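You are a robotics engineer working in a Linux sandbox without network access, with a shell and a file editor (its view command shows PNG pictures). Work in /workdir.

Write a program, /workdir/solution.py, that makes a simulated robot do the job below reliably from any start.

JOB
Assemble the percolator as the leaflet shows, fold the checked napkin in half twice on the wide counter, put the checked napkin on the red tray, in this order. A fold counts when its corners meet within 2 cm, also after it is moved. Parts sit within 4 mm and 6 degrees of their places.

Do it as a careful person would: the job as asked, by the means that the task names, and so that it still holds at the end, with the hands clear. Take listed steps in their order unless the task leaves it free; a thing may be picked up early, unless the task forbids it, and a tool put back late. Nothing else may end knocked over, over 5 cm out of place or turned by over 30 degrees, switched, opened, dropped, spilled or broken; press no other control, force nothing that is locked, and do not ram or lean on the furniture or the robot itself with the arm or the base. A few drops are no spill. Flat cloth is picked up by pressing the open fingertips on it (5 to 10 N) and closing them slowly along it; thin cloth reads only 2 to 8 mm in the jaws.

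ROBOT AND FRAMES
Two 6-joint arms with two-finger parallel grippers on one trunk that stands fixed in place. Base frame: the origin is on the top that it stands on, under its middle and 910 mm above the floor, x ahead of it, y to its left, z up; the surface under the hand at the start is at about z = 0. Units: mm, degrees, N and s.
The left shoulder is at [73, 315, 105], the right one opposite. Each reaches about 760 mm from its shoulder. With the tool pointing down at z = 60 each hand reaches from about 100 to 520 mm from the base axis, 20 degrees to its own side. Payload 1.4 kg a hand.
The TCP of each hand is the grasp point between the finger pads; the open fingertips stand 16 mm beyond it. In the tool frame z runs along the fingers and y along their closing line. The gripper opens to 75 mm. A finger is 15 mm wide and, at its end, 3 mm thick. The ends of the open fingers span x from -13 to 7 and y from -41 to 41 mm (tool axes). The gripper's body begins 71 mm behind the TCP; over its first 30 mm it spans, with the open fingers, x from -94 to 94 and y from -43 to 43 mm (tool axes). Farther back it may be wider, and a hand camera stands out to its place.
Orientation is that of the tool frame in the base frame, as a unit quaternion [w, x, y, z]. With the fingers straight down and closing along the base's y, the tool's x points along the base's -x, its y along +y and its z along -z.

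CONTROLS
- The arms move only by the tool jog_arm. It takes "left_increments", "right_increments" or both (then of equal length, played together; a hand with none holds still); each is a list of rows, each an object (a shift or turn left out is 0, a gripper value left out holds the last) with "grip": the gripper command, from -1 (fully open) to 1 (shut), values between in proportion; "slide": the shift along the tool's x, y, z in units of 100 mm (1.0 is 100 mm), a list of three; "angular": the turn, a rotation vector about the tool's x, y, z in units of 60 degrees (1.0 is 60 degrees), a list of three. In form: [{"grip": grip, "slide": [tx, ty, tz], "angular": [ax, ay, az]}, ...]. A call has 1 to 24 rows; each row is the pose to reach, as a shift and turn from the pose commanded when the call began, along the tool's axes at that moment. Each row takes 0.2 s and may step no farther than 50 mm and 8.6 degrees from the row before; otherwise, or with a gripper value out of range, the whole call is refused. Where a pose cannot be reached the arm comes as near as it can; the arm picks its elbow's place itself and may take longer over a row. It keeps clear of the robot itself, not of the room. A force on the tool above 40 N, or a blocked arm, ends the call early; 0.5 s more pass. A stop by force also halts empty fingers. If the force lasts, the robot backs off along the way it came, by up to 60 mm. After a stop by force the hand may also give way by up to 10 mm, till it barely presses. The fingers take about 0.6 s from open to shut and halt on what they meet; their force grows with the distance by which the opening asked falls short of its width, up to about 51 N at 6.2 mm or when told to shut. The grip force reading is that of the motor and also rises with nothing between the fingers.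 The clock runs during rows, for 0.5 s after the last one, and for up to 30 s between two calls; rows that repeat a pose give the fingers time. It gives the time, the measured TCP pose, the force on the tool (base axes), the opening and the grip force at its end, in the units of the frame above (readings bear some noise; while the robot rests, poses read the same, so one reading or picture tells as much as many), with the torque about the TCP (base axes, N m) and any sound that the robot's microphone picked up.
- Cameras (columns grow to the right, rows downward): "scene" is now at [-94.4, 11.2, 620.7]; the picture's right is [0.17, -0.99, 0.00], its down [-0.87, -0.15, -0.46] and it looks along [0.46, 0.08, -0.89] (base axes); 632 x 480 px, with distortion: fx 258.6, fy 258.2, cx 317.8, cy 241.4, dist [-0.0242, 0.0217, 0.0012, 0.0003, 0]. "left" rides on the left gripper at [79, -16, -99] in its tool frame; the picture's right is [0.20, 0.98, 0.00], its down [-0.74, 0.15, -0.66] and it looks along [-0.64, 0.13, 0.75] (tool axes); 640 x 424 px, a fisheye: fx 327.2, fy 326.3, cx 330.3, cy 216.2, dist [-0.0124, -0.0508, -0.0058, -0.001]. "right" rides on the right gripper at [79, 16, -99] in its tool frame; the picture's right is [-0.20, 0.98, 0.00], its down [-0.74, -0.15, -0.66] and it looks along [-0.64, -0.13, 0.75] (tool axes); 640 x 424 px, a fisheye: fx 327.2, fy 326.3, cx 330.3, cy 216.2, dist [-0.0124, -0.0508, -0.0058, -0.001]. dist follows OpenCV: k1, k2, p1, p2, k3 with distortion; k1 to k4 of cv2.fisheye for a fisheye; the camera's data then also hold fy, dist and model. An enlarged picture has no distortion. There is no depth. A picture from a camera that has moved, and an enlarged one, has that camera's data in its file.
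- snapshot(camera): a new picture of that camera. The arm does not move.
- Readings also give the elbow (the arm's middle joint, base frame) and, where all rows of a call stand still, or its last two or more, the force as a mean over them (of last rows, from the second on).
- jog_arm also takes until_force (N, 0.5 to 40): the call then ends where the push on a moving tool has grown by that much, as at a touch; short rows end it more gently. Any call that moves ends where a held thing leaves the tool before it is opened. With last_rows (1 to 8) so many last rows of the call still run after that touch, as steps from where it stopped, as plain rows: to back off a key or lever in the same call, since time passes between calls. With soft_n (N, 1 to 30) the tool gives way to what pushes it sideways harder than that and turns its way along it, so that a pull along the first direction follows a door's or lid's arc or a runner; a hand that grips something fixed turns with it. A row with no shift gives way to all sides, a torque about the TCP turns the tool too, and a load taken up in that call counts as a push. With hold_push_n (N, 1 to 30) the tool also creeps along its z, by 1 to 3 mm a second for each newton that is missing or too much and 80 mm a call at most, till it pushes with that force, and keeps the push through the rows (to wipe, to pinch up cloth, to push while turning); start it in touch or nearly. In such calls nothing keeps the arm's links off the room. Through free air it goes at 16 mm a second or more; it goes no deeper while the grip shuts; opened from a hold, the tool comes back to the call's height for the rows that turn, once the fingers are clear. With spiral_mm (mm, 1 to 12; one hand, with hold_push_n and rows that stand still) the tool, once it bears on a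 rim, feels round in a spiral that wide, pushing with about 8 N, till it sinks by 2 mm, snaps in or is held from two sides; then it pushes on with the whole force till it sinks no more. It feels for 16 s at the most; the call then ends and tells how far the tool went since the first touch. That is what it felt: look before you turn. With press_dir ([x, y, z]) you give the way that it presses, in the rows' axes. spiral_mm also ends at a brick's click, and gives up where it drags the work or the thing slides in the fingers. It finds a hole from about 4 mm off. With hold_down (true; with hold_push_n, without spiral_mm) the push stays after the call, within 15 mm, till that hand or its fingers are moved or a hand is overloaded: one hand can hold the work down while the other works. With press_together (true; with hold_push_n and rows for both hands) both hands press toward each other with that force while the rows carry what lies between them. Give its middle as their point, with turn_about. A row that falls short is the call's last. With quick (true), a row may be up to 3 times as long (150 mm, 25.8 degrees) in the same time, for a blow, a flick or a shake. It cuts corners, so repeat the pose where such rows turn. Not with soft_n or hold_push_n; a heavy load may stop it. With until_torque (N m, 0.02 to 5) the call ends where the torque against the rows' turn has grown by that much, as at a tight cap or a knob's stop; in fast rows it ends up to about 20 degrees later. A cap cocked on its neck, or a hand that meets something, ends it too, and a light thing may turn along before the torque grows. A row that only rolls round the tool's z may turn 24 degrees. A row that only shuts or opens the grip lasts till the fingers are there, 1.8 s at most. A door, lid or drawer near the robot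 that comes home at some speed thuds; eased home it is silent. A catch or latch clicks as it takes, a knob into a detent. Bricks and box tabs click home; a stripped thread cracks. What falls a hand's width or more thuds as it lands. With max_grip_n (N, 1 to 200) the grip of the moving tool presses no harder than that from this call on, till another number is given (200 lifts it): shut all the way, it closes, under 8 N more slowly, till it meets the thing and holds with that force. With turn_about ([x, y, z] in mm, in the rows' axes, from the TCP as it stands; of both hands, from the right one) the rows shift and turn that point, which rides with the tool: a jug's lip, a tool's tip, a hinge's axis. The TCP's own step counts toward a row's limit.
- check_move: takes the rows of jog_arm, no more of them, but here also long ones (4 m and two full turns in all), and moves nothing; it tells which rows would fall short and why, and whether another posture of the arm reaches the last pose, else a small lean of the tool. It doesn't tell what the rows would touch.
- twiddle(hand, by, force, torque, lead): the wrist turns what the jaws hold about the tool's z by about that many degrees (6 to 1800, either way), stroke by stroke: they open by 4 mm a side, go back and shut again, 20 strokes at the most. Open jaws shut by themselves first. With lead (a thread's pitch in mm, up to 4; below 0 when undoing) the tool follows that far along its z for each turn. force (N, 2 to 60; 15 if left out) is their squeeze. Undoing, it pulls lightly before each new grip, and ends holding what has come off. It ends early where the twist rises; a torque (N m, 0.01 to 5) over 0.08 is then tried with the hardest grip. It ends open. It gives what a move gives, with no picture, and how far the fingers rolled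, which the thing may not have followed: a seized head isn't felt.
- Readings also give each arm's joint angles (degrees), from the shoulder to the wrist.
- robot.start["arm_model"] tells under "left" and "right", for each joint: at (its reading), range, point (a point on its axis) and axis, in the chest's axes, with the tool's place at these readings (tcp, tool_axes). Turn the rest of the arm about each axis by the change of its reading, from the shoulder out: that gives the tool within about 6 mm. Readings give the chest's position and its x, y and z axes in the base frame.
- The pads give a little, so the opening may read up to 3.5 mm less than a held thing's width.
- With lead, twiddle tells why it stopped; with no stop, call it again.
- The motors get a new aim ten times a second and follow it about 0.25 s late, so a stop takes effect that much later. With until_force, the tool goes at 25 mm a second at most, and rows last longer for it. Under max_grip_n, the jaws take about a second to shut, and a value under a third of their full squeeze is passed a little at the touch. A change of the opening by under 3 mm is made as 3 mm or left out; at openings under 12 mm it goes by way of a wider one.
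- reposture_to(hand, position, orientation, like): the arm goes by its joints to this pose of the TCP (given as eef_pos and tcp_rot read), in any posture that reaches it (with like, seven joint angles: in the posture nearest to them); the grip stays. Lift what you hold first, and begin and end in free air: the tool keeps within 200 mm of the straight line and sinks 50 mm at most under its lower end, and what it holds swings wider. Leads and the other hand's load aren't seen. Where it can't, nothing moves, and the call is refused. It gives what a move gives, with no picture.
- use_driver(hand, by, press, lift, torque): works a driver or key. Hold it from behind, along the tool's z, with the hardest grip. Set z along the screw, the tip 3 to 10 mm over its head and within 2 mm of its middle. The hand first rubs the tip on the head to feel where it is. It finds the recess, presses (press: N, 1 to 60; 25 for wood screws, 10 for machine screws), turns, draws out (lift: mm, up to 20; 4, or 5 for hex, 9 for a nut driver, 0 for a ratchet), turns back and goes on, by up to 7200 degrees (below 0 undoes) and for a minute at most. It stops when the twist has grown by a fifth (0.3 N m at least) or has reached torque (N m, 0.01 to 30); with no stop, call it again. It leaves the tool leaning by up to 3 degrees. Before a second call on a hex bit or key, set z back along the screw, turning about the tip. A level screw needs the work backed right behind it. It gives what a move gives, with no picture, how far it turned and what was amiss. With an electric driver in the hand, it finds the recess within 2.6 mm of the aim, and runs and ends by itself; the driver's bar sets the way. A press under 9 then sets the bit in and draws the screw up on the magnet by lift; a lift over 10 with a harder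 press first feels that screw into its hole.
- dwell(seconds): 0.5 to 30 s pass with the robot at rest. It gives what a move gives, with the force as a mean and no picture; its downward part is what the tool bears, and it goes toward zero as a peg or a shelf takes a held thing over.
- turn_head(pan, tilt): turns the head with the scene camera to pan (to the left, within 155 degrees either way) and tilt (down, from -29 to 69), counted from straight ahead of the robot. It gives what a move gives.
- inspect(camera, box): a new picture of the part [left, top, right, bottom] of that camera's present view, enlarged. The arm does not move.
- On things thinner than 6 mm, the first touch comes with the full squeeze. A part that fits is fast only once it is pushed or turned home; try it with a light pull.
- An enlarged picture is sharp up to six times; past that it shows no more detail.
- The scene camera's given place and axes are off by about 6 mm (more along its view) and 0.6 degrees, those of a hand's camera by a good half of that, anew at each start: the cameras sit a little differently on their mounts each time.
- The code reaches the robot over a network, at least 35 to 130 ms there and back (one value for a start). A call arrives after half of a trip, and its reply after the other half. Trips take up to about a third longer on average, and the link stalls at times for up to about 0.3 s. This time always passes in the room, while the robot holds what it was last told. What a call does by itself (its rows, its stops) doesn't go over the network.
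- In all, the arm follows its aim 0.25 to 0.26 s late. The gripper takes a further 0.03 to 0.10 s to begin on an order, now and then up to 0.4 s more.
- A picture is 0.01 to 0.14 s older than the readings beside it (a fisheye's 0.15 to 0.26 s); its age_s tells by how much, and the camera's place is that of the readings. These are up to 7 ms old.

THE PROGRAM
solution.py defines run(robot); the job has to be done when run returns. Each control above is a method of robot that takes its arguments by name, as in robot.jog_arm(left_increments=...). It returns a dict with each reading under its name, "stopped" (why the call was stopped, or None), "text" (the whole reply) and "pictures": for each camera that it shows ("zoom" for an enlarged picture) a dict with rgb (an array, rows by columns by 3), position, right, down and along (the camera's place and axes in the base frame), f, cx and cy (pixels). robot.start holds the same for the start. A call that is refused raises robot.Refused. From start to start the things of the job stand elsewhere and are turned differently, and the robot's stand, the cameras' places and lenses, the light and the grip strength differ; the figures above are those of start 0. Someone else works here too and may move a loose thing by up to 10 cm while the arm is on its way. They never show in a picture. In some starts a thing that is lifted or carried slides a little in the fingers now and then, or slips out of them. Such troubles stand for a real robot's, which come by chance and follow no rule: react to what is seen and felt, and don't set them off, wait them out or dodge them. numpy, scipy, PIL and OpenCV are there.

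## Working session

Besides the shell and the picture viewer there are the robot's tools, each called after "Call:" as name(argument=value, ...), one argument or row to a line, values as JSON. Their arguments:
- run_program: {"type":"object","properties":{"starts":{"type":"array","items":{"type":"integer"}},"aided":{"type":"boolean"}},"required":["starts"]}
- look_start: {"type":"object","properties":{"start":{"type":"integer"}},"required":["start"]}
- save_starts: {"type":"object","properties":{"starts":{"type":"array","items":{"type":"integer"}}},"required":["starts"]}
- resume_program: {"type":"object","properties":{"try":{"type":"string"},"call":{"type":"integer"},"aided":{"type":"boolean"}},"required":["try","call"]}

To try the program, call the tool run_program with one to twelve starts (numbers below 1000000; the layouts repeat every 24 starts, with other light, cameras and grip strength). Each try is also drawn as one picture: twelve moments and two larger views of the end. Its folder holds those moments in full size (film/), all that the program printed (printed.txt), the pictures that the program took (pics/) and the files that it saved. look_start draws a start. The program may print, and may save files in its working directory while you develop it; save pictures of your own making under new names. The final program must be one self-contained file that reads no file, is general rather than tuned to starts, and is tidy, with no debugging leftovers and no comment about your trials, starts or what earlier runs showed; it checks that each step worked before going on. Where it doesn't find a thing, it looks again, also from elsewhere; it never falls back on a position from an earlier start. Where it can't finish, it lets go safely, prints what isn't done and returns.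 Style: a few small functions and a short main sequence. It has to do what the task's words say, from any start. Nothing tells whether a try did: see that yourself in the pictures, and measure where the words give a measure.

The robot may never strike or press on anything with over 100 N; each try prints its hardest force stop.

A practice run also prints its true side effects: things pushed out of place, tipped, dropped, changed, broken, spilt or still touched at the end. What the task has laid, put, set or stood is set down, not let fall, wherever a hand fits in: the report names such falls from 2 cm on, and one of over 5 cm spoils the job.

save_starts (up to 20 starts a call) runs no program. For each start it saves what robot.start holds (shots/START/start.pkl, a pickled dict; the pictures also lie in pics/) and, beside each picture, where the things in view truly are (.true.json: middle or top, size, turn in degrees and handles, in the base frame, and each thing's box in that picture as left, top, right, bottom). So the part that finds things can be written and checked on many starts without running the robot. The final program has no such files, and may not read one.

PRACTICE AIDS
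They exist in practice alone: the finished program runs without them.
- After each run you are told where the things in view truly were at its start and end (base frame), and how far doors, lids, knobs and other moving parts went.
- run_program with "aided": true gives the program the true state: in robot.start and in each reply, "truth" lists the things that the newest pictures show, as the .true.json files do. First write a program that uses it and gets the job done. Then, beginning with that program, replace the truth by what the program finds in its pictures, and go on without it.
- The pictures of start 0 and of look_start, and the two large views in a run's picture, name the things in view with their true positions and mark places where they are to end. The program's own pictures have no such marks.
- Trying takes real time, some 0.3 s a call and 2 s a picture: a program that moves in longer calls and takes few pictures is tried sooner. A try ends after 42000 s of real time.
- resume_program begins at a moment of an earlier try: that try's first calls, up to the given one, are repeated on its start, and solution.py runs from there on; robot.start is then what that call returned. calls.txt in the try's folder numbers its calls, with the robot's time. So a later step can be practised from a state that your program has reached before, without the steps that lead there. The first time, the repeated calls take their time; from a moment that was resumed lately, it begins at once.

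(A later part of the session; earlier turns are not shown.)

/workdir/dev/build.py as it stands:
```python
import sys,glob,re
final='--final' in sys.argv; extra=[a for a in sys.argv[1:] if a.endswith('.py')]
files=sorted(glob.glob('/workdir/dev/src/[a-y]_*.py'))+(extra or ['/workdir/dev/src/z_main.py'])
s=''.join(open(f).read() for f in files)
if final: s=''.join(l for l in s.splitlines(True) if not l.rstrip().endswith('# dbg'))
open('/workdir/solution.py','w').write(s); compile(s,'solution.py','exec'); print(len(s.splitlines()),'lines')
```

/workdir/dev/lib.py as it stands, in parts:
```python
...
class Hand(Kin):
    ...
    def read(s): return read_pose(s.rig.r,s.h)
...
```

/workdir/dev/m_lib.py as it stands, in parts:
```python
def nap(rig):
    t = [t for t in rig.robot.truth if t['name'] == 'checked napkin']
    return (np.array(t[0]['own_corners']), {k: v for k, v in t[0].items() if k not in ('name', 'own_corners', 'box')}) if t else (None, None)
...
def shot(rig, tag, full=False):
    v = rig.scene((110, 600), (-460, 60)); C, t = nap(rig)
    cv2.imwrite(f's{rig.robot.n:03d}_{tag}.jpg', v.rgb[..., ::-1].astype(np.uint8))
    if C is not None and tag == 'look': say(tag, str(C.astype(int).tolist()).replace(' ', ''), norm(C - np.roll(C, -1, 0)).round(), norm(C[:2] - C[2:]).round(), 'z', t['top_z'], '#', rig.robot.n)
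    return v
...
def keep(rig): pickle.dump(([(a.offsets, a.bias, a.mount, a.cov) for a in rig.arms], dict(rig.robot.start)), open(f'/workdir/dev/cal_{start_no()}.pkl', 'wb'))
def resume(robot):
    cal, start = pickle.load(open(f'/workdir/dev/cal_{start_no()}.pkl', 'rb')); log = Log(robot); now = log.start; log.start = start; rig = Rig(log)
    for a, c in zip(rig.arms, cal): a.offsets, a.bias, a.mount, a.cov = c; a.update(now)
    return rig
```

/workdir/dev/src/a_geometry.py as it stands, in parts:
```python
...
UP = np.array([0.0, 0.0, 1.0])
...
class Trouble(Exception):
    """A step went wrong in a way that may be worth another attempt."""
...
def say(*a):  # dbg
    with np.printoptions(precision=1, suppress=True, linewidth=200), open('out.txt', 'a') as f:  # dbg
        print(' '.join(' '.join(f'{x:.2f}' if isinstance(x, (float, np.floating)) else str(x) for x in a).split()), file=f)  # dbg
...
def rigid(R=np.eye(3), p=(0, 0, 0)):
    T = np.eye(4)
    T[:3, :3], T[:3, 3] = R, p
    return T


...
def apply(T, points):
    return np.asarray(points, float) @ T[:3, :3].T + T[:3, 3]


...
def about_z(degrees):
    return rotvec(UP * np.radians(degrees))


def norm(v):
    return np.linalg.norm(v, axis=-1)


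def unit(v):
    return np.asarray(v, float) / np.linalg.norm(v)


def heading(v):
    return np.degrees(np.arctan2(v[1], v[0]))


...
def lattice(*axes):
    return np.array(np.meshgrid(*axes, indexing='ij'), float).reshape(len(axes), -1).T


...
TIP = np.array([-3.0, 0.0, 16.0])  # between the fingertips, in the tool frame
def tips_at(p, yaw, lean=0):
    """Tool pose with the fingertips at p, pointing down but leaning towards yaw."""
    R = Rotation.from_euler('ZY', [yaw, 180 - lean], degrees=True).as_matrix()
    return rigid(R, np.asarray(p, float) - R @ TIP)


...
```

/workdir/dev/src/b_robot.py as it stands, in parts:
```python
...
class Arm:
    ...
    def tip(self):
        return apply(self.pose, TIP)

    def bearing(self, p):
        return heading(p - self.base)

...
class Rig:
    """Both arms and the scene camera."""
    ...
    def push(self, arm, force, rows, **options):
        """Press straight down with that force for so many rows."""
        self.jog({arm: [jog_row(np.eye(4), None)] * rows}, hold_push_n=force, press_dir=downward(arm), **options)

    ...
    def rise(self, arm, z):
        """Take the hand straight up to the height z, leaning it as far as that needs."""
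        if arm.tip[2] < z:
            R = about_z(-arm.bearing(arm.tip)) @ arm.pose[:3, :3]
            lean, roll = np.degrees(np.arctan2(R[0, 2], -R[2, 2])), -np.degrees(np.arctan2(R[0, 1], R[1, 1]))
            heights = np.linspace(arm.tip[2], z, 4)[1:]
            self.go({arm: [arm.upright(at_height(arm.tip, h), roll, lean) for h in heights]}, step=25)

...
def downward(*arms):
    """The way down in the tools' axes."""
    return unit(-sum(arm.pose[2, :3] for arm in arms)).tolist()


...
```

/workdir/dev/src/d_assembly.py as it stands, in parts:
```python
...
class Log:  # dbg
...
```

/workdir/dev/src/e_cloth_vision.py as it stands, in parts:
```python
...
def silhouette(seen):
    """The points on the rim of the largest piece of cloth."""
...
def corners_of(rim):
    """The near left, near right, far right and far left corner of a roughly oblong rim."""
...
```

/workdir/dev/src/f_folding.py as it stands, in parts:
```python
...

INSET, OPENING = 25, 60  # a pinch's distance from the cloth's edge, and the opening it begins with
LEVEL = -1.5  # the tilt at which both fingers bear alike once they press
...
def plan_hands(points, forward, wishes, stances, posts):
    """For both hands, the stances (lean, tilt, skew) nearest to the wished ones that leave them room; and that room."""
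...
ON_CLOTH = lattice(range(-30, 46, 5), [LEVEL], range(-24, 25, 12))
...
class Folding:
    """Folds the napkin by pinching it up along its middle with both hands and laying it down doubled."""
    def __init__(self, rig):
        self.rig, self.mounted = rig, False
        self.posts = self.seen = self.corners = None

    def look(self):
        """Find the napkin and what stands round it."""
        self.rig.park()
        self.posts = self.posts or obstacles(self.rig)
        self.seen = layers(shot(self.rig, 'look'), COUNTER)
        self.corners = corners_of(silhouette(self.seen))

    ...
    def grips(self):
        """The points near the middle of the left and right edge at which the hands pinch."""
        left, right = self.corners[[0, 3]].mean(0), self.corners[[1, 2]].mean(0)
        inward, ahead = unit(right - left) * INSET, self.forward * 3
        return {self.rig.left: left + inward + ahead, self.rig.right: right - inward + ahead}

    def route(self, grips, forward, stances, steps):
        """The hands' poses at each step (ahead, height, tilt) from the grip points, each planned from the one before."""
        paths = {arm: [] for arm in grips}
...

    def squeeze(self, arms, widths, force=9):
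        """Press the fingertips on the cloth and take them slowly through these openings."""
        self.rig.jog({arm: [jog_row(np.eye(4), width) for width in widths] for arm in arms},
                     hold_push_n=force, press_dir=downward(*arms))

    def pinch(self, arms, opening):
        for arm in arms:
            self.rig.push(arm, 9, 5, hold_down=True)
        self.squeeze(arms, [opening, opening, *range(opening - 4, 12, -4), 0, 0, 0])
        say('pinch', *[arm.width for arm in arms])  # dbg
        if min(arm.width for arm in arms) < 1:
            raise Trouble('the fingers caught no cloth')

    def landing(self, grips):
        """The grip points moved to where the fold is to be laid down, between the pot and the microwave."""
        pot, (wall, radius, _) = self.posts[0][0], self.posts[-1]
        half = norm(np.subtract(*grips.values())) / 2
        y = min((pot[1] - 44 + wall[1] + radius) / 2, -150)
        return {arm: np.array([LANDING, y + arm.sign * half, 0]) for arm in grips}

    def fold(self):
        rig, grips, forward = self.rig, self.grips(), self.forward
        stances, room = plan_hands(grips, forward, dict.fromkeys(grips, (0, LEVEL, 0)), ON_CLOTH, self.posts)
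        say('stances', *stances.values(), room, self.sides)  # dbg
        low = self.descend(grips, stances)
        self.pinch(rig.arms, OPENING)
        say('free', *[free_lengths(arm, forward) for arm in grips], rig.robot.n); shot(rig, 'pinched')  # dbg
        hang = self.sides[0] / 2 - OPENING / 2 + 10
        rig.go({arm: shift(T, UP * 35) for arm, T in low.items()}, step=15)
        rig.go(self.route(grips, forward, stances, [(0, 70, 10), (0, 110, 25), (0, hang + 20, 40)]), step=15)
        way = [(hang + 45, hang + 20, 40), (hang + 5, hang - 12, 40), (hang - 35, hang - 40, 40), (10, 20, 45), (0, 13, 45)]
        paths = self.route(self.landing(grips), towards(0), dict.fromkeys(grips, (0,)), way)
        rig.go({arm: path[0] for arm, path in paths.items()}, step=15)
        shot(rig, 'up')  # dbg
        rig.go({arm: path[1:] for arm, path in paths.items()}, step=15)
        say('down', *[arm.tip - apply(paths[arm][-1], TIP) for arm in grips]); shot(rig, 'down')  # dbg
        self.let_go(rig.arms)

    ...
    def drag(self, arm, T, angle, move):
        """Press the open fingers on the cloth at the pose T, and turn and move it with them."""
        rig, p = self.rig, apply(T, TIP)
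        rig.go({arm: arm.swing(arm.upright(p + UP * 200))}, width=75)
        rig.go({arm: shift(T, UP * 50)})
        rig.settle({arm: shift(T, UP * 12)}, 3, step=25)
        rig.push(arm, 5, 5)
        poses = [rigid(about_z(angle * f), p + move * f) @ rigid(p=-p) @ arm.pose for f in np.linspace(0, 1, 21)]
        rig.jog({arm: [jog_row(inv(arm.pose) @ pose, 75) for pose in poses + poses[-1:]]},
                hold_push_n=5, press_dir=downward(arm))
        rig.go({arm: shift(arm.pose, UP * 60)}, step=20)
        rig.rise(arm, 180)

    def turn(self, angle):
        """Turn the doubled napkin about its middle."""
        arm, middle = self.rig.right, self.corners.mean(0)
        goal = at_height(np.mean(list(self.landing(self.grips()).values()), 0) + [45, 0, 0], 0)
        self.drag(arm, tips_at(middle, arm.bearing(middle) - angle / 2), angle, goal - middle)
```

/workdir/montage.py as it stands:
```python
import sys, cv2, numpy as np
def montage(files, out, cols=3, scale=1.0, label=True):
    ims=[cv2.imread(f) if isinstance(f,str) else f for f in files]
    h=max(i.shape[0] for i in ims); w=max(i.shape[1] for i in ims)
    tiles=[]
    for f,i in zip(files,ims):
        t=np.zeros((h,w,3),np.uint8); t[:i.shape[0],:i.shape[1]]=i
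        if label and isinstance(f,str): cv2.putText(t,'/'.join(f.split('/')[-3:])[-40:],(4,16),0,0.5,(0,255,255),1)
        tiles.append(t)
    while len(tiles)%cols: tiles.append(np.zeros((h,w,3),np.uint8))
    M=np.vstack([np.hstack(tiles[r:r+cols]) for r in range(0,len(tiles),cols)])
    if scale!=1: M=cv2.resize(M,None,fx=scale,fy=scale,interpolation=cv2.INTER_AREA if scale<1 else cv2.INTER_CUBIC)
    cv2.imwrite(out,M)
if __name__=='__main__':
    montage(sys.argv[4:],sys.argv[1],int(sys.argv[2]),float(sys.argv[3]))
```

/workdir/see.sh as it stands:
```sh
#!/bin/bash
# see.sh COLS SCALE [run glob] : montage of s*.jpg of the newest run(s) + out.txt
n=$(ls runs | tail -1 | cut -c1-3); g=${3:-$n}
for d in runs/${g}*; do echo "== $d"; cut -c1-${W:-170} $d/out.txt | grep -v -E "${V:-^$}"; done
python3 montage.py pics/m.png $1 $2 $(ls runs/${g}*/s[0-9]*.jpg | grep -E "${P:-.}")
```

```bash
cd /workdir && python3 - <<'E'
p='dev/src/f_folding.py'; s=open(p).read()
a=s.index("    def turn(self, angle)")
s=s[:a]+'''    def turn(self):
        """Turn the doubled napkin about its middle till its long sides point away from the robot."""
        arm = self.rig.right
        for _ in range(4):
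            length, width = self.sides
            angle, middle = 90 * (length < width) - heading(self.forward), self.corners.mean(0)
            move = np.mean(list(self.landing(self.grips()).values()), 0) + [45, 0, 0] - middle
            say('turn', angle, move)  # dbg
            if abs(angle) < 8 and norm(move) < 40:
                return
            R = about_z(arm.bearing(middle)) @ tips_at(middle, 0, LEVEL)[:3, :3] @ about_z(angle / 2)
            self.drag(arm, rigid(R, middle - R @ TIP), angle, move)
            self.look()
        raise Trouble('the napkin does not turn')


'''
s=s.replace("rig.push(arm, 5, 5)","rig.push(arm, 8, 8)").replace("hold_push_n=5, press_dir=downward(arm))","hold_push_n=8, press_dir=downward(arm))")
s=s.replace("say('stances', *stances.values(), room, self.sides)","say('stances', *stances.values(), room, np.array(self.sides))")
open(p,'w').write(s)
E
cat > dev/m_f1.py <<'E'
def run(robot):
    rig = Rig(Log(robot)); L, R = rig.arms; F = Folding(rig)
    try:
        rig.rise(L, L.tip[2] + 80); F.look(); F.fold(); F.look(); F.turn()
        g = F.grips(); st, room = plan_hands(g, F.forward, dict.fromkeys(g, (0, LEVEL, 0)), ON_CLOTH, F.posts); say(*st.values(), room)
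        keep(rig); say('N', rig.robot.n)
    except Trouble as e: say('FAILED', e); shot(rig, 'fail')
E
python3 dev/build.py dev/m_lib.py dev/m_f1.py
```

```text
1117 lines
```

Call:
run_program(
  starts=[4,0,19],
  aided=true,
)

```text
start 4: the program ran to its end; ended at 84 s after 53 calls; force stops 0; side effects: none; picture: runs/030_start4/film.png
truly, at the start (base frame, mm): percolator middle [410.0, 139.0, 58.0], turned -155.0 degrees; pump stem middle [406.0, 322.0, 56.0], turned -88.0 degrees; coil spring middle [348.0, 385.0, 12.0], turned -88.0 degrees; coffee strainer middle [408.0, 449.0, 22.0], turned -88.0 degrees; spreader disc middle [276.0, 445.0, 10.0], turned -88.0 degrees; percolator lid middle [288.0, 321.0, 24.0], turned -88.0 degrees; checked napkin middle [375.0, -202.0, 0.0], its own corners [[186.0, -38.0, 1.0], [214.0, -380.0, 1.0], [555.0, -359.0, 1.0], [527.0, -17.0, 1.0]], 100% lying open; wide counter top [400.0, 20.0, 0.0], turned -90.0 degrees; red tray top [344.0, 381.0, 4.0], turned -88.0 degrees; red tray middle [344.0, 381.0, 6.0], turned -88.0 degrees; microwave door middle [481.0, -543.0, 144.0], turned to 0.0 degrees (shut 0.0, open 100.0); orange t-shirt middle [195.0, 744.0, 2.0], its own corners (two of the hem, then the upper outer ends) [[362.0, 975.0, 2.0], [29.0, 975.0, 2.0], [-57.0, 629.0, 3.0], [447.0, 629.0, 3.0]], the middle of its top edge [195.0, 541.0, 2.0], 100% lying open; microwave time dial middle [236.0, -518.0, 149.0], turned to 0.0 degrees (shut 0.0, open 330.0); microwave stop button middle [258.0, -527.0, 47.0], slid to -0.0 (shut 0.0, open 2.0); microwave start button middle [214.0, -527.0, 47.0], slid to -0.0 (shut 0.0, open 2.0); microwave turntable middle [472.0, -713.0, 49.0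], turned to 0.0 degrees (shut 0.0, open 90.0)
truly, at the end (base frame, mm): percolator middle [410.0, 139.0, 58.0], turned -155.0 degrees; pump stem middle [406.0, 322.0, 56.0], turned -88.0 degrees; coil spring middle [348.0, 385.0, 12.0], turned -88.0 degrees; coffee strainer middle [408.0, 449.0, 22.0], turned -88.0 degrees; spreader disc middle [276.0, 445.0, 10.0], turned -88.0 degrees; percolator lid middle [288.0, 321.0, 24.0], turned -88.0 degrees; checked napkin middle [311.0, -202.0, 2.0], its own corners [[144.0, -105.0, 1.0], [480.0, -136.0, 1.0], [482.0, -130.0, 2.0], [145.0, -113.0, 2.0]], 52% lying open; wide counter top [400.0, 20.0, 0.0], turned -90.0 degrees; red tray top [344.0, 381.0, 4.0], turned -88.0 degrees; microwave time dial middle [236.0, -518.0, 149.0], turned to 0.0 degrees (shut 0.0, open 330.0); microwave door middle [481.0, -543.0, 144.0], turned to 0.0 degrees (shut 0.0, open 100.0); red tray middle [344.0, 381.0, 6.0], turned -88.0 degrees; microwave stop button middle [258.0, -527.0, 47.0], slid to -0.0 (shut 0.0, open 2.0); microwave start button middle [214.0, -527.0, 47.0], slid to -0.0 (shut 0.0, open 2.0); glass dish middle [425.0, -728.0, 296.0], turned 180.0 degrees
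truly, parts that move: microwave door turns from 0 (shut) to 100 (open) degrees: 0 at the start, 0 to 0 on the way, 0 at the end; microwave time dial turns from 0 (shut) to 330 (open) degrees: 0 at the start, 0 to 0 on the way, 0 at the end; microwave stop button slides from 0 (shut) to 2 (open) mm: -0 at the start, -0 to -0 on the way, -0 at the end; microwave start button slides from 0 (shut) to 2 (open) mm: -0 at the start, -0 to -0 on the way, -0 at the end; microwave turntable turns from 0 (shut) to 90 (open) degrees: 0 at the start, 0 to 0 on the way, 0 at the end; toaster cancel button slides from 0 (shut) to 2 (open) mm: -0 at the start, -0 to -0 on the way, -0 at the end; toaster browning dial turns from 0 (shut) to 250 (open) degrees: 100 at the start, 100 to 100 on the way, 100 at the end; toaster lever slides from 0 (shut) to 76 (open) mm: -0 at the start, -0 to -0 on the way, -0 at the end

start 0: the program ran to its end; ended at 27 s after 21 calls; force stops 0; side effects: gingham napkin is still touched; picture: runs/030_start0/film.png
truly, at the start (base frame, mm): percolator middle [365.0, 108.0, 58.0], turned 176.0 degrees; pump stem middle [224.0, 380.0, 56.0], turned 122.0 degrees; coil spring middle [305.0, 354.0, 12.0], turned 122.0 degrees; coffee strainer middle [285.0, 269.0, 22.0], turned 122.0 degrees; spreader disc middle [397.0, 338.0, 10.0], turned 122.0 degrees; percolator lid middle [326.0, 440.0, 24.0], turned 122.0 degrees; checked napkin middle [422.0, -206.0, 0.0], its own corners [[238.0, -36.0, 1.0], [255.0, -379.0, 1.0], [597.0, -368.0, 1.0], [579.0, -26.0, 1.0]], 100% lying open; wide counter top [400.0, 70.0, 0.0], turned -90.0 degrees; red tray top [307.0, 360.0, 4.0], turned 122.0 degrees; red tray middle [307.0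, 360.0, 6.0], turned 122.0 degrees; microwave door middle [481.0, -493.0, 144.0], turned to 0.0 degrees (shut 0.0, open 100.0); microwave time dial middle [236.0, -468.0, 149.0], turned to 0.0 degrees (shut 0.0, open 330.0); microwave stop button middle [258.0, -477.0, 47.0], slid to -0.0 (shut 0.0, open 2.0); microwave start button middle [214.0, -477.0, 47.0], slid to -0.0 (shut 0.0, open 2.0); orange t-shirt middle [195.0, 794.0, 2.0], its own corners (two of the hem, then the upper outer ends) [[362.0, 1025.0, 2.0], [29.0, 1025.0, 2.0], [-57.0, 679.0, 3.0], [447.0, 679.0, 3.0]], the middle of its top edge [195.0, 591.0, 2.0], 100% lying open; microwave turntable middle [472.0, -663.0, 49.0], turned to 0.0 degrees (shut 0.0, open 90.0)
truly, at the end (base frame, mm): percolator middle [365.0, 108.0, 58.0], turned 176.0 degrees; pump stem middle [224.0, 380.0, 56.0], turned 122.0 degrees; coil spring middle [305.0, 354.0, 12.0], turned 122.0 degrees; coffee strainer middle [285.0, 269.0, 22.0], turned 122.0 degrees; spreader disc middle [397.0, 338.0, 10.0], turned 122.0 degrees; percolator lid middle [326.0, 440.0, 24.0], turned 122.0 degrees; checked napkin middle [426.0, -206.0, 1.0], its own corners [[264.0, -41.0, 1.0], [287.0, -384.0, 1.0], [583.0, -362.0, 1.0], [557.0, -21.0, 1.0]], 90% lying open; wide counter top [400.0, 70.0, 0.0], turned -90.0 degrees; red tray top [307.0, 360.0, 4.0], turned 122.0 degrees; microwave door middle [481.0, -493.0, 144.0], turned to 0.0 degrees (shut 0.0, open 100.0); microwave start button middle [214.0, -477.0, 47.0], slid to -0.0 (shut 0.0, open 2.0); microwave time dial middle [236.0, -468.0, 149.0], turned to 0.0 degrees (shut 0.0, open 330.0); percolator leaflet middle [697.0, 156.0, 133.0], turned -90.0 degrees; red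 tray middle [307.0, 360.0, 6.0], turned 122.0 degrees
truly, parts that move: microwave door turns from 0 (shut) to 100 (open) degrees: 0 at the start, 0 to 0 on the way, 0 at the end; microwave time dial turns from 0 (shut) to 330 (open) degrees: 0 at the start, 0 to 0 on the way, 0 at the end; microwave stop button slides from 0 (shut) to 2 (open) mm: -0 at the start, -0 to -0 on the way, -0 at the end; microwave start button slides from 0 (shut) to 2 (open) mm: -0 at the start, -0 to -0 on the way, -0 at the end; microwave turntable turns from 0 (shut) to 90 (open) degrees: 0 at the start, 0 to 0 on the way, 0 at the end

start 19: the program ran to its end; ended at 108 s after 60 calls; force stops 0; side effects: none; picture: runs/030_start19/film.png
truly, at the start (base frame, mm): percolator middle [388.0, 103.0, 58.0], turned 166.0 degrees; pump stem middle [425.0, 286.0, 56.0], turned -82.0 degrees; coil spring middle [360.0, 342.0, 12.0], turned -82.0 degrees; coffee strainer middle [413.0, 412.0, 22.0], turned -82.0 degrees; spreader disc middle [282.0, 393.0, 10.0], turned -82.0 degrees; percolator lid middle [308.0, 271.0, 24.0], turned -82.0 degrees; checked napkin middle [341.0, -131.0, 0.0], its own corners [[161.0, 43.0, 1.0], [171.0, -301.0, 1.0], [512.0, -297.0, 1.0], [503.0, 46.0, 1.0]], 100% lying open; wide counter top [400.0, 70.0, 0.0], turned -90.0 degrees; red tray top [357.0, 337.0, 4.0], turned -82.0 degrees; red tray middle [357.0, 337.0, 6.0], turned -82.0 degrees; microwave door middle [481.0, -493.0, 144.0], turned to 0.0 degrees (shut 0.0, open 100.0); microwave time dial middle [236.0, -468.0, 149.0], turned to 0.0 degrees (shut 0.0, open 330.0); microwave stop button middle [258.0, -477.0, 47.0], slid to -0.0 (shut 0.0, open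 2.0); percolator leaflet middle [654.0, 266.0, 133.0], turned -99.0 degrees; microwave start button middle [214.0, -477.0, 47.0], slid to -0.0 (shut 0.0, open 2.0); microwave turntable middle [472.0, -663.0, 49.0], turned to 0.0 degrees (shut 0.0, open 90.0)
truly, at the end (base frame, mm): percolator middle [388.0, 103.0, 58.0], turned 166.0 degrees; pump stem middle [425.0, 286.0, 56.0], turned -82.0 degrees; coil spring middle [360.0, 342.0, 12.0], turned -82.0 degrees; coffee strainer middle [413.0, 412.0, 22.0], turned -82.0 degrees; spreader disc middle [282.0, 393.0, 10.0], turned -82.0 degrees; percolator lid middle [308.0, 271.0, 24.0], turned -82.0 degrees; checked napkin middle [322.0, -190.0, 2.0], its own corners [[152.0, -101.0, 1.0], [491.0, -119.0, 1.0], [497.0, -124.0, 2.0], [159.0, -100.0, 2.0]], 52% lying open; red tray top [357.0, 337.0, 4.0], turned -82.0 degrees; microwave time dial middle [236.0, -468.0, 149.0], turned to 0.0 degrees (shut 0.0, open 330.0); microwave door middle [481.0, -493.0, 144.0], turned to 0.0 degrees (shut 0.0, open 100.0); microwave stop button middle [258.0, -477.0, 47.0], slid to -0.0 (shut 0.0, open 2.0); red tray middle [357.0, 337.0, 6.0], turned -82.0 degrees; microwave start button middle [214.0, -477.0, 47.0], slid to -0.0 (shut 0.0, open 2.0); glass dish middle [425.0, -678.0, 296.0], turned 180.0 degrees; percolator leaflet middle [654.0, 266.0, 133.0], turned -99.0 degrees
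truly, parts that move: microwave door turns from 0 (shut) to 100 (open) degrees: 0 at the start, 0 to 0 on the way, 0 at the end; microwave time dial turns from 0 (shut) to 330 (open) degrees: 0 at the start, 0 to 0 on the way, 0 at the end; microwave stop button slides from 0 (shut) to 2 (open) mm: -0 at the start, -0 to -0 on the way, -0 at the end; microwave start button slides from 0 (shut) to 2 (open) mm: -0 at the start, -0 to -0 on the way, -0 at the end; microwave turntable turns from 0 (shut) to 90 (open) degrees: 0 at the start, 0 to 0 on the way, 0 at the end; toaster cancel button slides from 0 (shut) to 2 (open) mm: -0 at the start, -0 to -0 on the way, -0 at the end; toaster browning dial turns from 0 (shut) to 250 (open) degrees: 100 at the start, 100 to 100 on the way, 100 at the end
```

```bash
cd /workdir && V="^mount|^cal|^down" W=150 P="look" ./see.sh 5 0.3
```

```text
== runs/030_start0
obst [352. 114.5 0. ] -5.00 -474 -4.00 -493.00
look [[238,-36,1],[255,-379,1],[597,-368,1],[579,-26,1]] [343. 342. 342. 341.] [489. 479.] z 3.00 # 5
stances [ 5. -1.5 -12. ] [-15. -1.5 0. ] 18.43 [335.9 335.3]
pinch 0.00 1.80
FAILED the fingers caught no cloth
== runs/030_start19
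obst [375.6 109.2 0. ] -15.00 -480 -14.00 -493.00
look [[161,43,1],[171,-301,1],[512,-297,1],[503,46,1]] [344. 341. 343. 342.] [489. 480.] z 3.00 # 5
stances [-25. -1.5 -24. ] [15. -1.5 0. ] 12.96 [336.6 337.5]
NOTE None ['left hand out of reach, approached as far as the arm can: row 5 (row 5: joint 4 at its end (1 is at the shoulder); short by 12.0 mm and 7.
pinch 1.80 2.00
free [135.6 130.2] [142.9 124.1] 22
look [[409,-10,1],[424,-352,1],[417,-358,1],[412,-16,2]] [342. 9. 342. 7.] [348. 336.] z 16.00 # 33
turn 85.76 [-14.7 -4.3 0. ]
look [[198,-47,1],[503,-195,1],[506,-203,2],[205,-48,2]] [339. 9. 339. 7.] [345. 332.] z 17.00 # 42
turn 26.67 [2.7 6.7 0. ]
look [[165,-79,1],[497,-146,1],[502,-153,2],[173,-78,2]] [339. 9. 337. 8.] [345. 331.] z 17.00 # 51
turn 11.96 [1.5 3.6 0. ]
look [[152,-101,1],[491,-119,1],[497,-124,2],[159,-100,2]] [339. 8. 339. 7.] [346. 333.] z 17.00 # 60
turn 3.14 [-0.5 2. 0. ]
[25. -1.5 0. ] [20. -1.5 0. ] 30.72
N 60
== runs/030_start4
obst [410.6 142.2 0. ] -20.00 -530 25.00 -543.00
look [[186,-38,1],[214,-380,1],[555,-359,1],[527,-17,1]] [343. 342. 343. 342.] [489. 479.] z 3.00 # 5
stances [ 0. -1.5 0. ] [ 0. -1.5 0. ] 36.93 [338.7 340.7]
NOTE None ['left hand out of reach, approached as far as the arm can: row 5 (row 5: joint 4 at its end (1 is at the shoulder); short by 9.0 mm and 2.0
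pinch 1.90 1.80
free [144.5 136.7] [148.7 135.9] 22
look [[422,-24,1],[425,-368,1],[432,-369,2],[414,-26,2]] [344. 7. 343. 8.] [345. 342.] z 17.00 # 33
turn 84.40 [-36.6 1.7 0. ]
look [[172,-71,1],[497,-166,1],[500,-159,2],[172,-79,2]] [339. 8. 338. 8.] [340. 336.] z 17.00 # 43
turn 14.97 [-9.4 -2. 0. ]
look [[144,-105,1],[480,-136,1],[482,-130,2],[145,-113,2]] [337. 6. 337. 8.] [339. 336.] z 17.00 # 53
turn 3.78 [-1.8 1.6 0. ]
[25. -1.5 0. ] [25. -1.5 0. ] 31.09
N 53
```

```bash
cd /workdir && python3 - <<'E'
import cv2
im=cv2.imread('runs/030_start0/film.png'); cv2.imwrite('pics/m.png',im[600:])
E
ls runs/030_start0/film | tail -4; tail -5 runs/030_start0/calls.txt
```

```text
08_23s.png
09_23s.png
10_27s.png
11_27s.png
17 19.2 s jog_arm
18 20.7 s jog_arm
19 22.6 s jog_arm
20 26.6 s jog_arm
21 26.6 s inspect
```

View /workdir/pics/m.png

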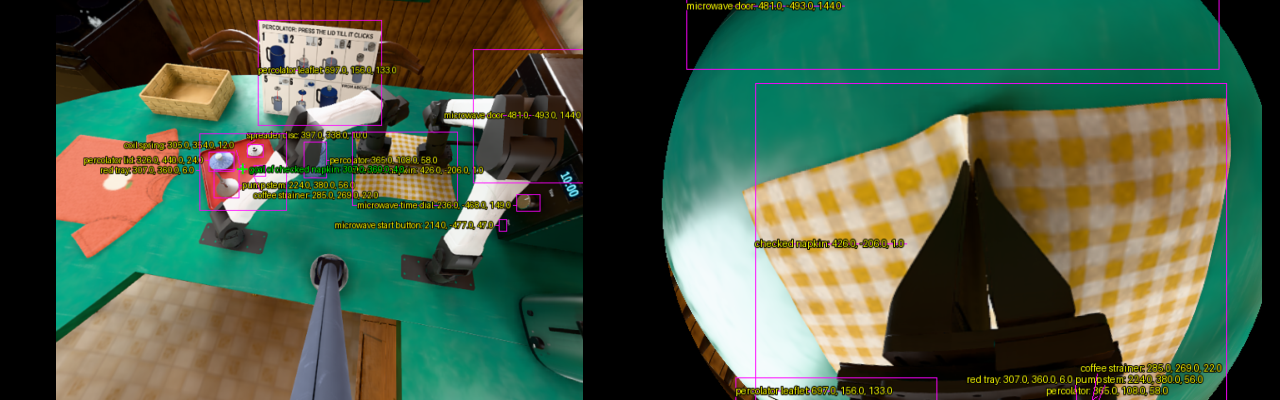

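```bash
cd /workdir && cat > dev/m_p1.py <<'E'
def close(arm, tag):
    v = arm.look(apply(arm.pose, lattice((-20, 40), (-45, 45), (-10, 20)))); cv2.imwrite(f's{arm.rig.robot.n:03d}_{tag}.jpg', cv2.resize(v.rgb[..., ::-1].astype(np.uint8), (480, 360)))
def run(robot):
    rig = resume(robot); L, R = rig.arms; F = Folding(rig)
    close(L, 'miss'); close(R, 'ok')
    F.squeeze(rig.arms, [14, 22, 30]); close(L, 'open30'); F.squeeze(rig.arms, [38, 46, 54, 60, 60]); close(L, 'open60'); shot(rig, 'look')
    for k in range(3):
        F.squeeze(rig.arms, [60, 60, *range(56, 35, -4)]); k or close(L, 'c36')
        F.squeeze(rig.arms, range(32, 12, -4)); k or close(L, 'c16')
        F.squeeze(rig.arms, [0, 0, 0]); k or close(L, 'c0'); say(L.width, R.width, L.tip, R.tip); shot(rig, 'look')
        F.squeeze(rig.arms, [14, 22, 30, 38, 46, 54, 60, 60]); shot(rig, 'look')
E
python3 dev/build.py dev/m_lib.py dev/m_p1.py
```

```text
1121 lines
```

Call:
resume_program(
  try="030_start0",
  call=20,
  aided=true,
)

```text
start 0: the program ran to its end; ended at 72 s after 28 calls; force stops 0; side effects: gingham napkin is still touched; picture: runs/031_start0/film.png
truly, at the start (base frame, mm): percolator middle [365.0, 108.0, 58.0], turned 176.0 degrees; pump stem middle [224.0, 380.0, 56.0], turned 122.0 degrees; coil spring middle [305.0, 354.0, 12.0], turned 122.0 degrees; coffee strainer middle [285.0, 269.0, 22.0], turned 122.0 degrees; spreader disc middle [397.0, 338.0, 10.0], turned 122.0 degrees; percolator lid middle [326.0, 440.0, 24.0], turned 122.0 degrees; checked napkin middle [422.0, -206.0, 0.0], its own corners [[238.0, -36.0, 1.0], [255.0, -379.0, 1.0], [597.0, -368.0, 1.0], [579.0, -26.0, 1.0]], 100% lying open; wide counter top [400.0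, 70.0, 0.0], turned -90.0 degrees; red tray top [307.0, 360.0, 4.0], turned 122.0 degrees; red tray middle [307.0, 360.0, 6.0], turned 122.0 degrees; microwave door middle [481.0, -493.0, 144.0], turned to 0.0 degrees (shut 0.0, open 100.0); microwave time dial middle [236.0, -468.0, 149.0], turned to 0.0 degrees (shut 0.0, open 330.0); microwave stop button middle [258.0, -477.0, 47.0], slid to -0.0 (shut 0.0, open 2.0); microwave start button middle [214.0, -477.0, 47.0], slid to -0.0 (shut 0.0, open 2.0); orange t-shirt middle [195.0, 794.0, 2.0], its own corners (two of the hem, then the upper outer ends) [[362.0, 1025.0, 2.0], [29.0, 1025.0, 2.0], [-57.0, 679.0, 3.0], [447.0, 679.0, 3.0]], the middle of its top edge [195.0, 591.0, 2.0], 100% lying open; microwave turntable middle [472.0, -663.0, 49.0], turned to 0.0 degrees (shut 0.0, open 90.0)
truly, at the end (base frame, mm): percolator middle [365.0, 108.0, 58.0], turned 176.0 degrees; pump stem middle [224.0, 380.0, 56.0], turned 122.0 degrees; coil spring middle [305.0, 354.0, 12.0], turned 122.0 degrees; coffee strainer middle [285.0, 269.0, 22.0], turned 122.0 degrees; spreader disc middle [397.0, 338.0, 10.0], turned 122.0 degrees; percolator lid middle [326.0, 440.0, 24.0], turned 122.0 degrees; checked napkin middle [409.0, -213.0, 1.0], its own corners [[228.0, -67.0, 1.0], [274.0, -407.0, 1.0], [590.0, -346.0, 1.0], [525.0, -10.0, 1.0]], 96% lying open; wide counter top [400.0, 70.0, 0.0], turned -90.0 degrees; red tray top [307.0, 360.0, 4.0], turned 122.0 degrees; microwave door middle [481.0, -493.0, 144.0], turned to 0.0 degrees (shut 0.0, open 100.0); microwave start button middle [214.0, -477.0, 47.0], slid to -0.0 (shut 0.0, open 2.0); microwave time dial middle [236.0, -468.0, 149.0], turned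 to 0.0 degrees (shut 0.0, open 330.0); percolator leaflet middle [697.0, 156.0, 133.0], turned -90.0 degrees; red tray middle [307.0, 360.0, 6.0], turned 122.0 degrees
truly, parts that move: microwave door turns from 0 (shut) to 100 (open) degrees: 0 at the start, 0 to 0 on the way, 0 at the end; microwave time dial turns from 0 (shut) to 330 (open) degrees: 0 at the start, 0 to 0 on the way, 0 at the end; microwave stop button slides from 0 (shut) to 2 (open) mm: -0 at the start, -0 to -0 on the way, -0 at the end; microwave start button slides from 0 (shut) to 2 (open) mm: -0 at the start, -0 to -0 on the way, -0 at the end; microwave turntable turns from 0 (shut) to 90 (open) degrees: 0 at the start, 0 to 0 on the way, 0 at the end
```

```bash
cd /workdir && V="^mount|^cal|^down" W=150 P="miss|ok.jpg|open|_c[0-9]" ./see.sh 4 0.65 | grep -v "^$"; python3 montage.py pics/m.png 4 0.65 $(ls runs/031*/s0*.jpg | grep -v look)
```

```text
== runs/031_start0
look [[261,-36,1],[260,-379,1],[596,-369,1],[575,-28,1]] [343. 336. 342. 314.] [472. 472.] z 15.00 # 7
0.00 1.80 [409.3 -48. -2. ] [ 432.2 -346.3 -1.6]
look [[269,-46,1],[285,-389,1],[581,-369,1],[556,-26,1]] [343. 297. 344. 288.] [449. 453.] z 18.00 # 14
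look [[252,-48,1],[265,-391,1],[595,-349,1],[534,-12,1]] [343. 333. 342. 284.] [456. 465.] z 21.00 # 16
0.00 1.80 [407.8 -47.7 -1.9] [ 434.8 -349. -1.3]
look [[242,-67,1],[292,-404,1],[584,-365,1],[550,-23,1]] [341. 295. 344. 311.] [454. 460.] z 16.00 # 20
look [[238,-60,1],[271,-401,1],[593,-348,1],[529,-12,1]] [343. 326. 342. 295.] [457. 467.] z 19.00 # 22
0.00 1.80 [405.5 -46.4 -1.6] [ 435.9 -350. -1.2]
look [[233,-74,1],[293,-411,1],[573,-367,1],[545,-25,1]] [342. 283. 343. 316.] [449. 461.] z 19.00 # 26
look [[228,-67,1],[274,-407,1],[590,-346,1],[525,-10,1]] [343. 322. 342. 302.] [457. 470.] z 16.00 # 28
```

View /workdir/pics/m.png

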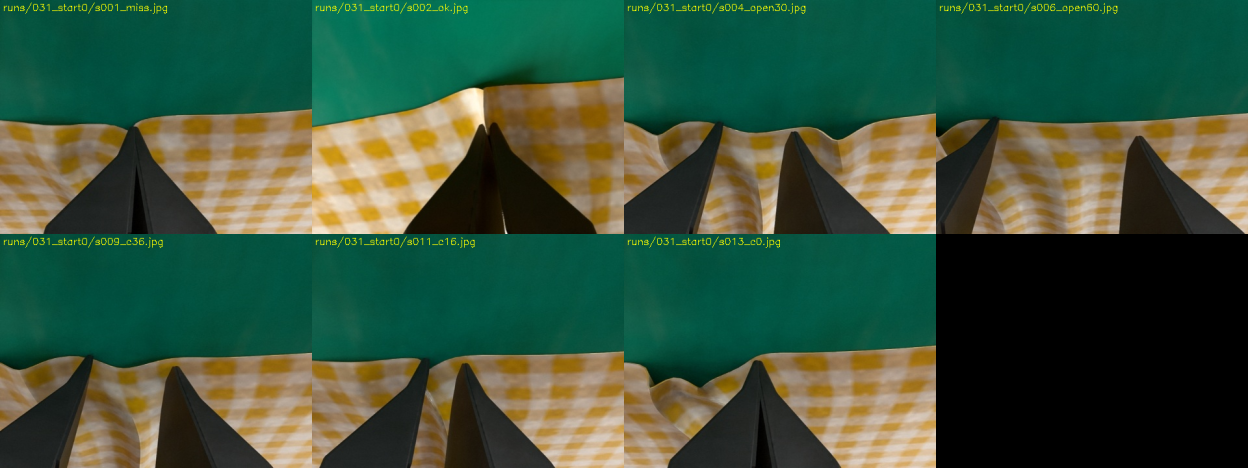

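```bash
cd /workdir && python3 - <<'E'
p='dev/src/f_folding.py'; s=open(p).read()
s=s.replace("INSET, OPENING = 25, 60 ","INSET, OPENING, PRESS = 33, 60, 9 ")
s=s.replace("self.posts = self.seen = self.corners = None","self.posts = self.seen = self.rim = self.corners = None")
s=s.replace("        self.corners = corners_of(silhouette(self.seen))","        self.rim = silhouette(self.seen)\n        self.corners = corners_of(self.rim)")
s=s.replace("""        left, right = self.corners[[0, 3]].mean(0), self.corners[[1, 2]].mean(0)
        inward, ahead = unit(right - left) * INSET, self.forward * 3
        return {self.rig.left: left + inward + ahead, self.rig.right: right - inward + ahead}
""","""        left, right = self.corners[[0, 3]].mean(0), self.corners[[1, 2]].mean(0)
        across, middle = unit(left - right), (left + right) / 2 + self.forward * 3
        offsets = self.rim - middle
        reach = offsets[np.abs(offsets @ np.cross(across, UP)) < 25] @ across
        return {arm: middle + across * (np.median(reach[reach * arm.sign > 0]) - INSET * arm.sign) for arm in self.rig.arms}
""")
s=s.replace("def squeeze(self, arms, widths, force=9):","def squeeze(self, arms, widths):").replace("hold_push_n=force, press_dir=downward(*arms)","hold_push_n=PRESS, press_dir=downward(*arms)").replace("self.rig.push(arm, 9, 5, hold_down=True)","self.rig.push(arm, PRESS, 5, hold_down=True)")
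s=s.replace("shot(rig, 'pinched')  # dbg","C0 = nap(rig)[0] if 0 else self.C; shot(rig, 'pinched'); C0 is None or say('feed', (nap(rig)[0] - C0) @ forward); [close(a, 'p') for a in grips]  # dbg")
s=s.replace("        self.rim = silhouette(self.seen)","        self.C = nap(self.rig)[0]  # dbg\n        self.rim = silhouette(self.seen)")
s=s.replace("""            R = about_z(arm.bearing(middle)) @ tips_at(middle, 0, LEVEL)[:3, :3] @ about_z(angle / 2)
""","""            angle = np.clip(1.35 * angle, -130, 130)  # the cloth lags behind the fingers
            R = about_z(arm.bearing(middle)) @ tips_at(middle, 0, LEVEL)[:3, :3] @ about_z(angle / 2)
""")
open(p,'w').write(s)
E
cat >> dev/m_lib.py <<'E'
def close(arm, tag):
    v = arm.look(apply(arm.pose, lattice((-30, 50), (-60, 60), (-10, 20)))); cv2.imwrite(f's{arm.rig.robot.n:03d}_{tag}.jpg', cv2.resize(v.rgb[..., ::-1].astype(np.uint8), (632, 480)))
def run_no(): return int(os.path.basename(os.getcwd().split('_start')[0]))
E
cat > dev/m_f2.py <<'E'
def run(robot):
    global INSET, OPENING, PRESS
    INSET, OPENING, PRESS = [(33, 60, 9), (33, 60, 16), (33, 72, 12), (33, 60, 16)][(run_no() - 32) % 4]; say(INSET, OPENING, PRESS)
    rig = resume(robot); F = Folding(rig); F.mounted = True
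    try: F.look(); F.fold(); F.look()
    except Trouble as e: say('FAILED', e); shot(rig, 'fail')
E
python3 dev/build.py dev/m_lib.py dev/m_f2.py; ls runs | tail -1
```

```text
1124 lines
031_start0
```

Call:
resume_program(
  try="030_start4",
  call=53,
  aided=true,
)

```text
start 4: the program ran to its end; ended at 143 s after 31 calls; force stops 0; side effects: none; picture: runs/032_start4/film.png
truly, at the start (base frame, mm): percolator middle [410.0, 139.0, 58.0], turned -155.0 degrees; pump stem middle [406.0, 322.0, 56.0], turned -88.0 degrees; coil spring middle [348.0, 385.0, 12.0], turned -88.0 degrees; coffee strainer middle [408.0, 449.0, 22.0], turned -88.0 degrees; spreader disc middle [276.0, 445.0, 10.0], turned -88.0 degrees; percolator lid middle [288.0, 321.0, 24.0], turned -88.0 degrees; checked napkin middle [375.0, -202.0, 0.0], its own corners [[186.0, -38.0, 1.0], [214.0, -380.0, 1.0], [555.0, -359.0, 1.0], [527.0, -17.0, 1.0]], 100% lying open; wide counter top [400.0, 20.0, 0.0], turned -90.0 degrees; red tray top [344.0, 381.0, 4.0], turned -88.0 degrees; red tray middle [344.0, 381.0, 6.0], turned -88.0 degrees; microwave door middle [481.0, -543.0, 144.0], turned to 0.0 degrees (shut 0.0, open 100.0); orange t-shirt middle [195.0, 744.0, 2.0], its own corners (two of the hem, then the upper outer ends) [[362.0, 975.0, 2.0], [29.0, 975.0, 2.0], [-57.0, 629.0, 3.0], [447.0, 629.0, 3.0]], the middle of its top edge [195.0, 541.0, 2.0], 100% lying open; microwave time dial middle [236.0, -518.0, 149.0], turned to 0.0 degrees (shut 0.0, open 330.0); microwave stop button middle [258.0, -527.0, 47.0], slid to -0.0 (shut 0.0, open 2.0); microwave start button middle [214.0, -527.0, 47.0], slid to -0.0 (shut 0.0, open 2.0); microwave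 turntable middle [472.0, -713.0, 49.0], turned to 0.0 degrees (shut 0.0, open 90.0)
truly, at the end (base frame, mm): percolator middle [410.0, 139.0, 58.0], turned -155.0 degrees; pump stem middle [406.0, 322.0, 56.0], turned -88.0 degrees; coil spring middle [348.0, 385.0, 12.0], turned -88.0 degrees; coffee strainer middle [408.0, 449.0, 22.0], turned -88.0 degrees; spreader disc middle [276.0, 445.0, 10.0], turned -88.0 degrees; percolator lid middle [288.0, 321.0, 24.0], turned -88.0 degrees; checked napkin middle [340.0, -208.0, 6.0], its own corners [[419.0, -110.0, 1.0], [399.0, -125.0, 3.0], [394.0, -113.0, 3.0], [414.0, -123.0, 1.0]], 27% lying open; wide counter top [400.0, 20.0, 0.0], turned -90.0 degrees; red tray top [344.0, 381.0, 4.0], turned -88.0 degrees; microwave time dial middle [236.0, -518.0, 149.0], turned to 0.0 degrees (shut 0.0, open 330.0); microwave door middle [481.0, -543.0, 144.0], turned to 0.0 degrees (shut 0.0, open 100.0); red tray middle [344.0, 381.0, 6.0], turned -88.0 degrees; microwave stop button middle [258.0, -527.0, 47.0], slid to -0.0 (shut 0.0, open 2.0); microwave start button middle [214.0, -527.0, 47.0], slid to -0.0 (shut 0.0, open 2.0); glass dish middle [425.0, -728.0, 296.0], turned 180.0 degrees
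truly, parts that move: microwave door turns from 0 (shut) to 100 (open) degrees: 0 at the start, 0 to 0 on the way, 0 at the end; microwave time dial turns from 0 (shut) to 330 (open) degrees: 0 at the start, 0 to 0 on the way, 0 at the end; microwave stop button slides from 0 (shut) to 2 (open) mm: -0 at the start, -0 to -0 on the way, -0 at the end; microwave start button slides from 0 (shut) to 2 (open) mm: -0 at the start, -0 to -0 on the way, -0 at the end; microwave turntable turns from 0 (shut) to 90 (open) degrees: 0 at the start, 0 to 0 on the way, 0 at the end; toaster cancel button slides from 0 (shut) to 2 (open) mm: -0 at the start, -0 to -0 on the way, -0 at the end; toaster browning dial turns from 0 (shut) to 250 (open) degrees: 100 at the start, 100 to 100 on the way, 100 at the end
```

Call:
resume_program(
  try="030_start4",
  call=53,
  aided=true,
)

```text
start 4: the program ran to its end; ended at 136 s after 31 calls; force stops 0; side effects: none; picture: runs/033_start4/film.png
truly, at the start (base frame, mm): percolator middle [410.0, 139.0, 58.0], turned -155.0 degrees; pump stem middle [406.0, 322.0, 56.0], turned -88.0 degrees; coil spring middle [348.0, 385.0, 12.0], turned -88.0 degrees; coffee strainer middle [408.0, 449.0, 22.0], turned -88.0 degrees; spreader disc middle [276.0, 445.0, 10.0], turned -88.0 degrees; percolator lid middle [288.0, 321.0, 24.0], turned -88.0 degrees; checked napkin middle [375.0, -202.0, 0.0], its own corners [[186.0, -38.0, 1.0], [214.0, -380.0, 1.0], [555.0, -359.0, 1.0], [527.0, -17.0, 1.0]], 100% lying open; wide counter top [400.0, 20.0, 0.0], turned -90.0 degrees; red tray top [344.0, 381.0, 4.0], turned -88.0 degrees; red tray middle [344.0, 381.0, 6.0], turned -88.0 degrees; microwave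 door middle [481.0, -543.0, 144.0], turned to 0.0 degrees (shut 0.0, open 100.0); orange t-shirt middle [195.0, 744.0, 2.0], its own corners (two of the hem, then the upper outer ends) [[362.0, 975.0, 2.0], [29.0, 975.0, 2.0], [-57.0, 629.0, 3.0], [447.0, 629.0, 3.0]], the middle of its top edge [195.0, 541.0, 2.0], 100% lying open; microwave time dial middle [236.0, -518.0, 149.0], turned to 0.0 degrees (shut 0.0, open 330.0); microwave stop button middle [258.0, -527.0, 47.0], slid to -0.0 (shut 0.0, open 2.0); microwave start button middle [214.0, -527.0, 47.0], slid to -0.0 (shut 0.0, open 2.0); microwave turntable middle [472.0, -713.0, 49.0], turned to 0.0 degrees (shut 0.0, open 90.0)
truly, at the end (base frame, mm): percolator middle [410.0, 139.0, 58.0], turned -155.0 degrees; pump stem middle [406.0, 322.0, 56.0], turned -88.0 degrees; coil spring middle [348.0, 385.0, 12.0], turned -88.0 degrees; coffee strainer middle [408.0, 449.0, 22.0], turned -88.0 degrees; spreader disc middle [276.0, 445.0, 10.0], turned -88.0 degrees; percolator lid middle [288.0, 321.0, 24.0], turned -88.0 degrees; checked napkin middle [336.0, -203.0, 9.0], its own corners [[417.0, -139.0, 1.0], [414.0, -110.0, 1.0], [387.0, -96.0, 1.0], [406.0, -166.0, 1.0]], 25% lying open; wide counter top [400.0, 20.0, 0.0], turned -90.0 degrees; red tray top [344.0, 381.0, 4.0], turned -88.0 degrees; microwave time dial middle [236.0, -518.0, 149.0], turned to 0.0 degrees (shut 0.0, open 330.0); microwave door middle [481.0, -543.0, 144.0], turned to 0.0 degrees (shut 0.0, open 100.0); red tray middle [344.0, 381.0, 6.0], turned -88.0 degrees; microwave stop button middle [258.0, -527.0, 47.0], slid to -0.0 (shut 0.0, open 2.0); microwave start button middle [214.0, -527.0, 47.0], slid to -0.0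 (shut 0.0, open 2.0); glass dish middle [425.0, -728.0, 296.0], turned 180.0 degrees
truly, parts that move: microwave door turns from 0 (shut) to 100 (open) degrees: 0 at the start, 0 to 0 on the way, 0 at the end; microwave time dial turns from 0 (shut) to 330 (open) degrees: 0 at the start, 0 to 0 on the way, 0 at the end; microwave stop button slides from 0 (shut) to 2 (open) mm: -0 at the start, -0 to -0 on the way, -0 at the end; microwave start button slides from 0 (shut) to 2 (open) mm: -0 at the start, -0 to -0 on the way, -0 at the end; microwave turntable turns from 0 (shut) to 90 (open) degrees: 0 at the start, 0 to 0 on the way, 0 at the end; toaster cancel button slides from 0 (shut) to 2 (open) mm: -0 at the start, -0 to -0 on the way, -0 at the end
```

Call:
resume_program(
  try="030_start19",
  call=60,
  aided=true,
)

```text
start 19: the program ran to its end; ended at 149 s after 31 calls; force stops 0; side effects: none; picture: runs/034_start19/film.png
truly, at the start (base frame, mm): percolator middle [388.0, 103.0, 58.0], turned 166.0 degrees; pump stem middle [425.0, 286.0, 56.0], turned -82.0 degrees; coil spring middle [360.0, 342.0, 12.0], turned -82.0 degrees; coffee strainer middle [413.0, 412.0, 22.0], turned -82.0 degrees; spreader disc middle [282.0, 393.0, 10.0], turned -82.0 degrees; percolator lid middle [308.0, 271.0, 24.0], turned -82.0 degrees; checked napkin middle [341.0, -131.0, 0.0], its own corners [[161.0, 43.0, 1.0], [171.0, -301.0, 1.0], [512.0, -297.0, 1.0], [503.0, 46.0, 1.0]], 100% lying open; wide counter top [400.0, 70.0, 0.0], turned -90.0 degrees; red tray top [357.0, 337.0, 4.0], turned -82.0 degrees; red tray middle [357.0, 337.0, 6.0], turned -82.0 degrees; microwave door middle [481.0, -493.0, 144.0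], turned to 0.0 degrees (shut 0.0, open 100.0); microwave time dial middle [236.0, -468.0, 149.0], turned to 0.0 degrees (shut 0.0, open 330.0); microwave stop button middle [258.0, -477.0, 47.0], slid to -0.0 (shut 0.0, open 2.0); percolator leaflet middle [654.0, 266.0, 133.0], turned -99.0 degrees; microwave start button middle [214.0, -477.0, 47.0], slid to -0.0 (shut 0.0, open 2.0); microwave turntable middle [472.0, -663.0, 49.0], turned to 0.0 degrees (shut 0.0, open 90.0)
truly, at the end (base frame, mm): percolator middle [388.0, 103.0, 58.0], turned 166.0 degrees; pump stem middle [425.0, 286.0, 56.0], turned -82.0 degrees; coil spring middle [360.0, 342.0, 12.0], turned -82.0 degrees; coffee strainer middle [413.0, 412.0, 22.0], turned -82.0 degrees; spreader disc middle [282.0, 393.0, 10.0], turned -82.0 degrees; percolator lid middle [308.0, 271.0, 24.0], turned -82.0 degrees; checked napkin middle [360.0, -184.0, 11.0], its own corners [[298.0, -87.0, 1.0], [335.0, -122.0, 1.0], [350.0, -116.0, 1.0], [317.0, -89.0, 2.0]], 22% lying open; red tray top [357.0, 337.0, 4.0], turned -82.0 degrees; microwave time dial middle [236.0, -468.0, 149.0], turned to 0.0 degrees (shut 0.0, open 330.0); microwave door middle [481.0, -493.0, 144.0], turned to 0.0 degrees (shut 0.0, open 100.0); microwave stop button middle [258.0, -477.0, 47.0], slid to -0.0 (shut 0.0, open 2.0); red tray middle [357.0, 337.0, 6.0], turned -82.0 degrees; microwave start button middle [214.0, -477.0, 47.0], slid to -0.0 (shut 0.0, open 2.0); glass dish middle [425.0, -678.0, 296.0], turned 180.0 degrees; percolator leaflet middle [654.0, 266.0, 133.0], turned -99.0 degrees
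truly, parts that move: microwave door turns from 0 (shut) to 100 (open) degrees: 0 at the start, 0 to 0 on the way, 0 at the end; microwave time dial turns from 0 (shut) to 330 (open) degrees: 0 at the start, 0 to 0 on the way, 0 at the end; microwave stop button slides from 0 (shut) to 2 (open) mm: -0 at the start, -0 to -0 on the way, -0 at the end; microwave start button slides from 0 (shut) to 2 (open) mm: -0 at the start, -0 to -0 on the way, -0 at the end; microwave turntable turns from 0 (shut) to 90 (open) degrees: 0 at the start, 0 to 0 on the way, 0 at the end; toaster cancel button slides from 0 (shut) to 2 (open) mm: -0 at the start, -0 to -0 on the way, -0 at the end; toaster browning dial turns from 0 (shut) to 250 (open) degrees: 100 at the start, 100 to 100 on the way, 100 at the end
```

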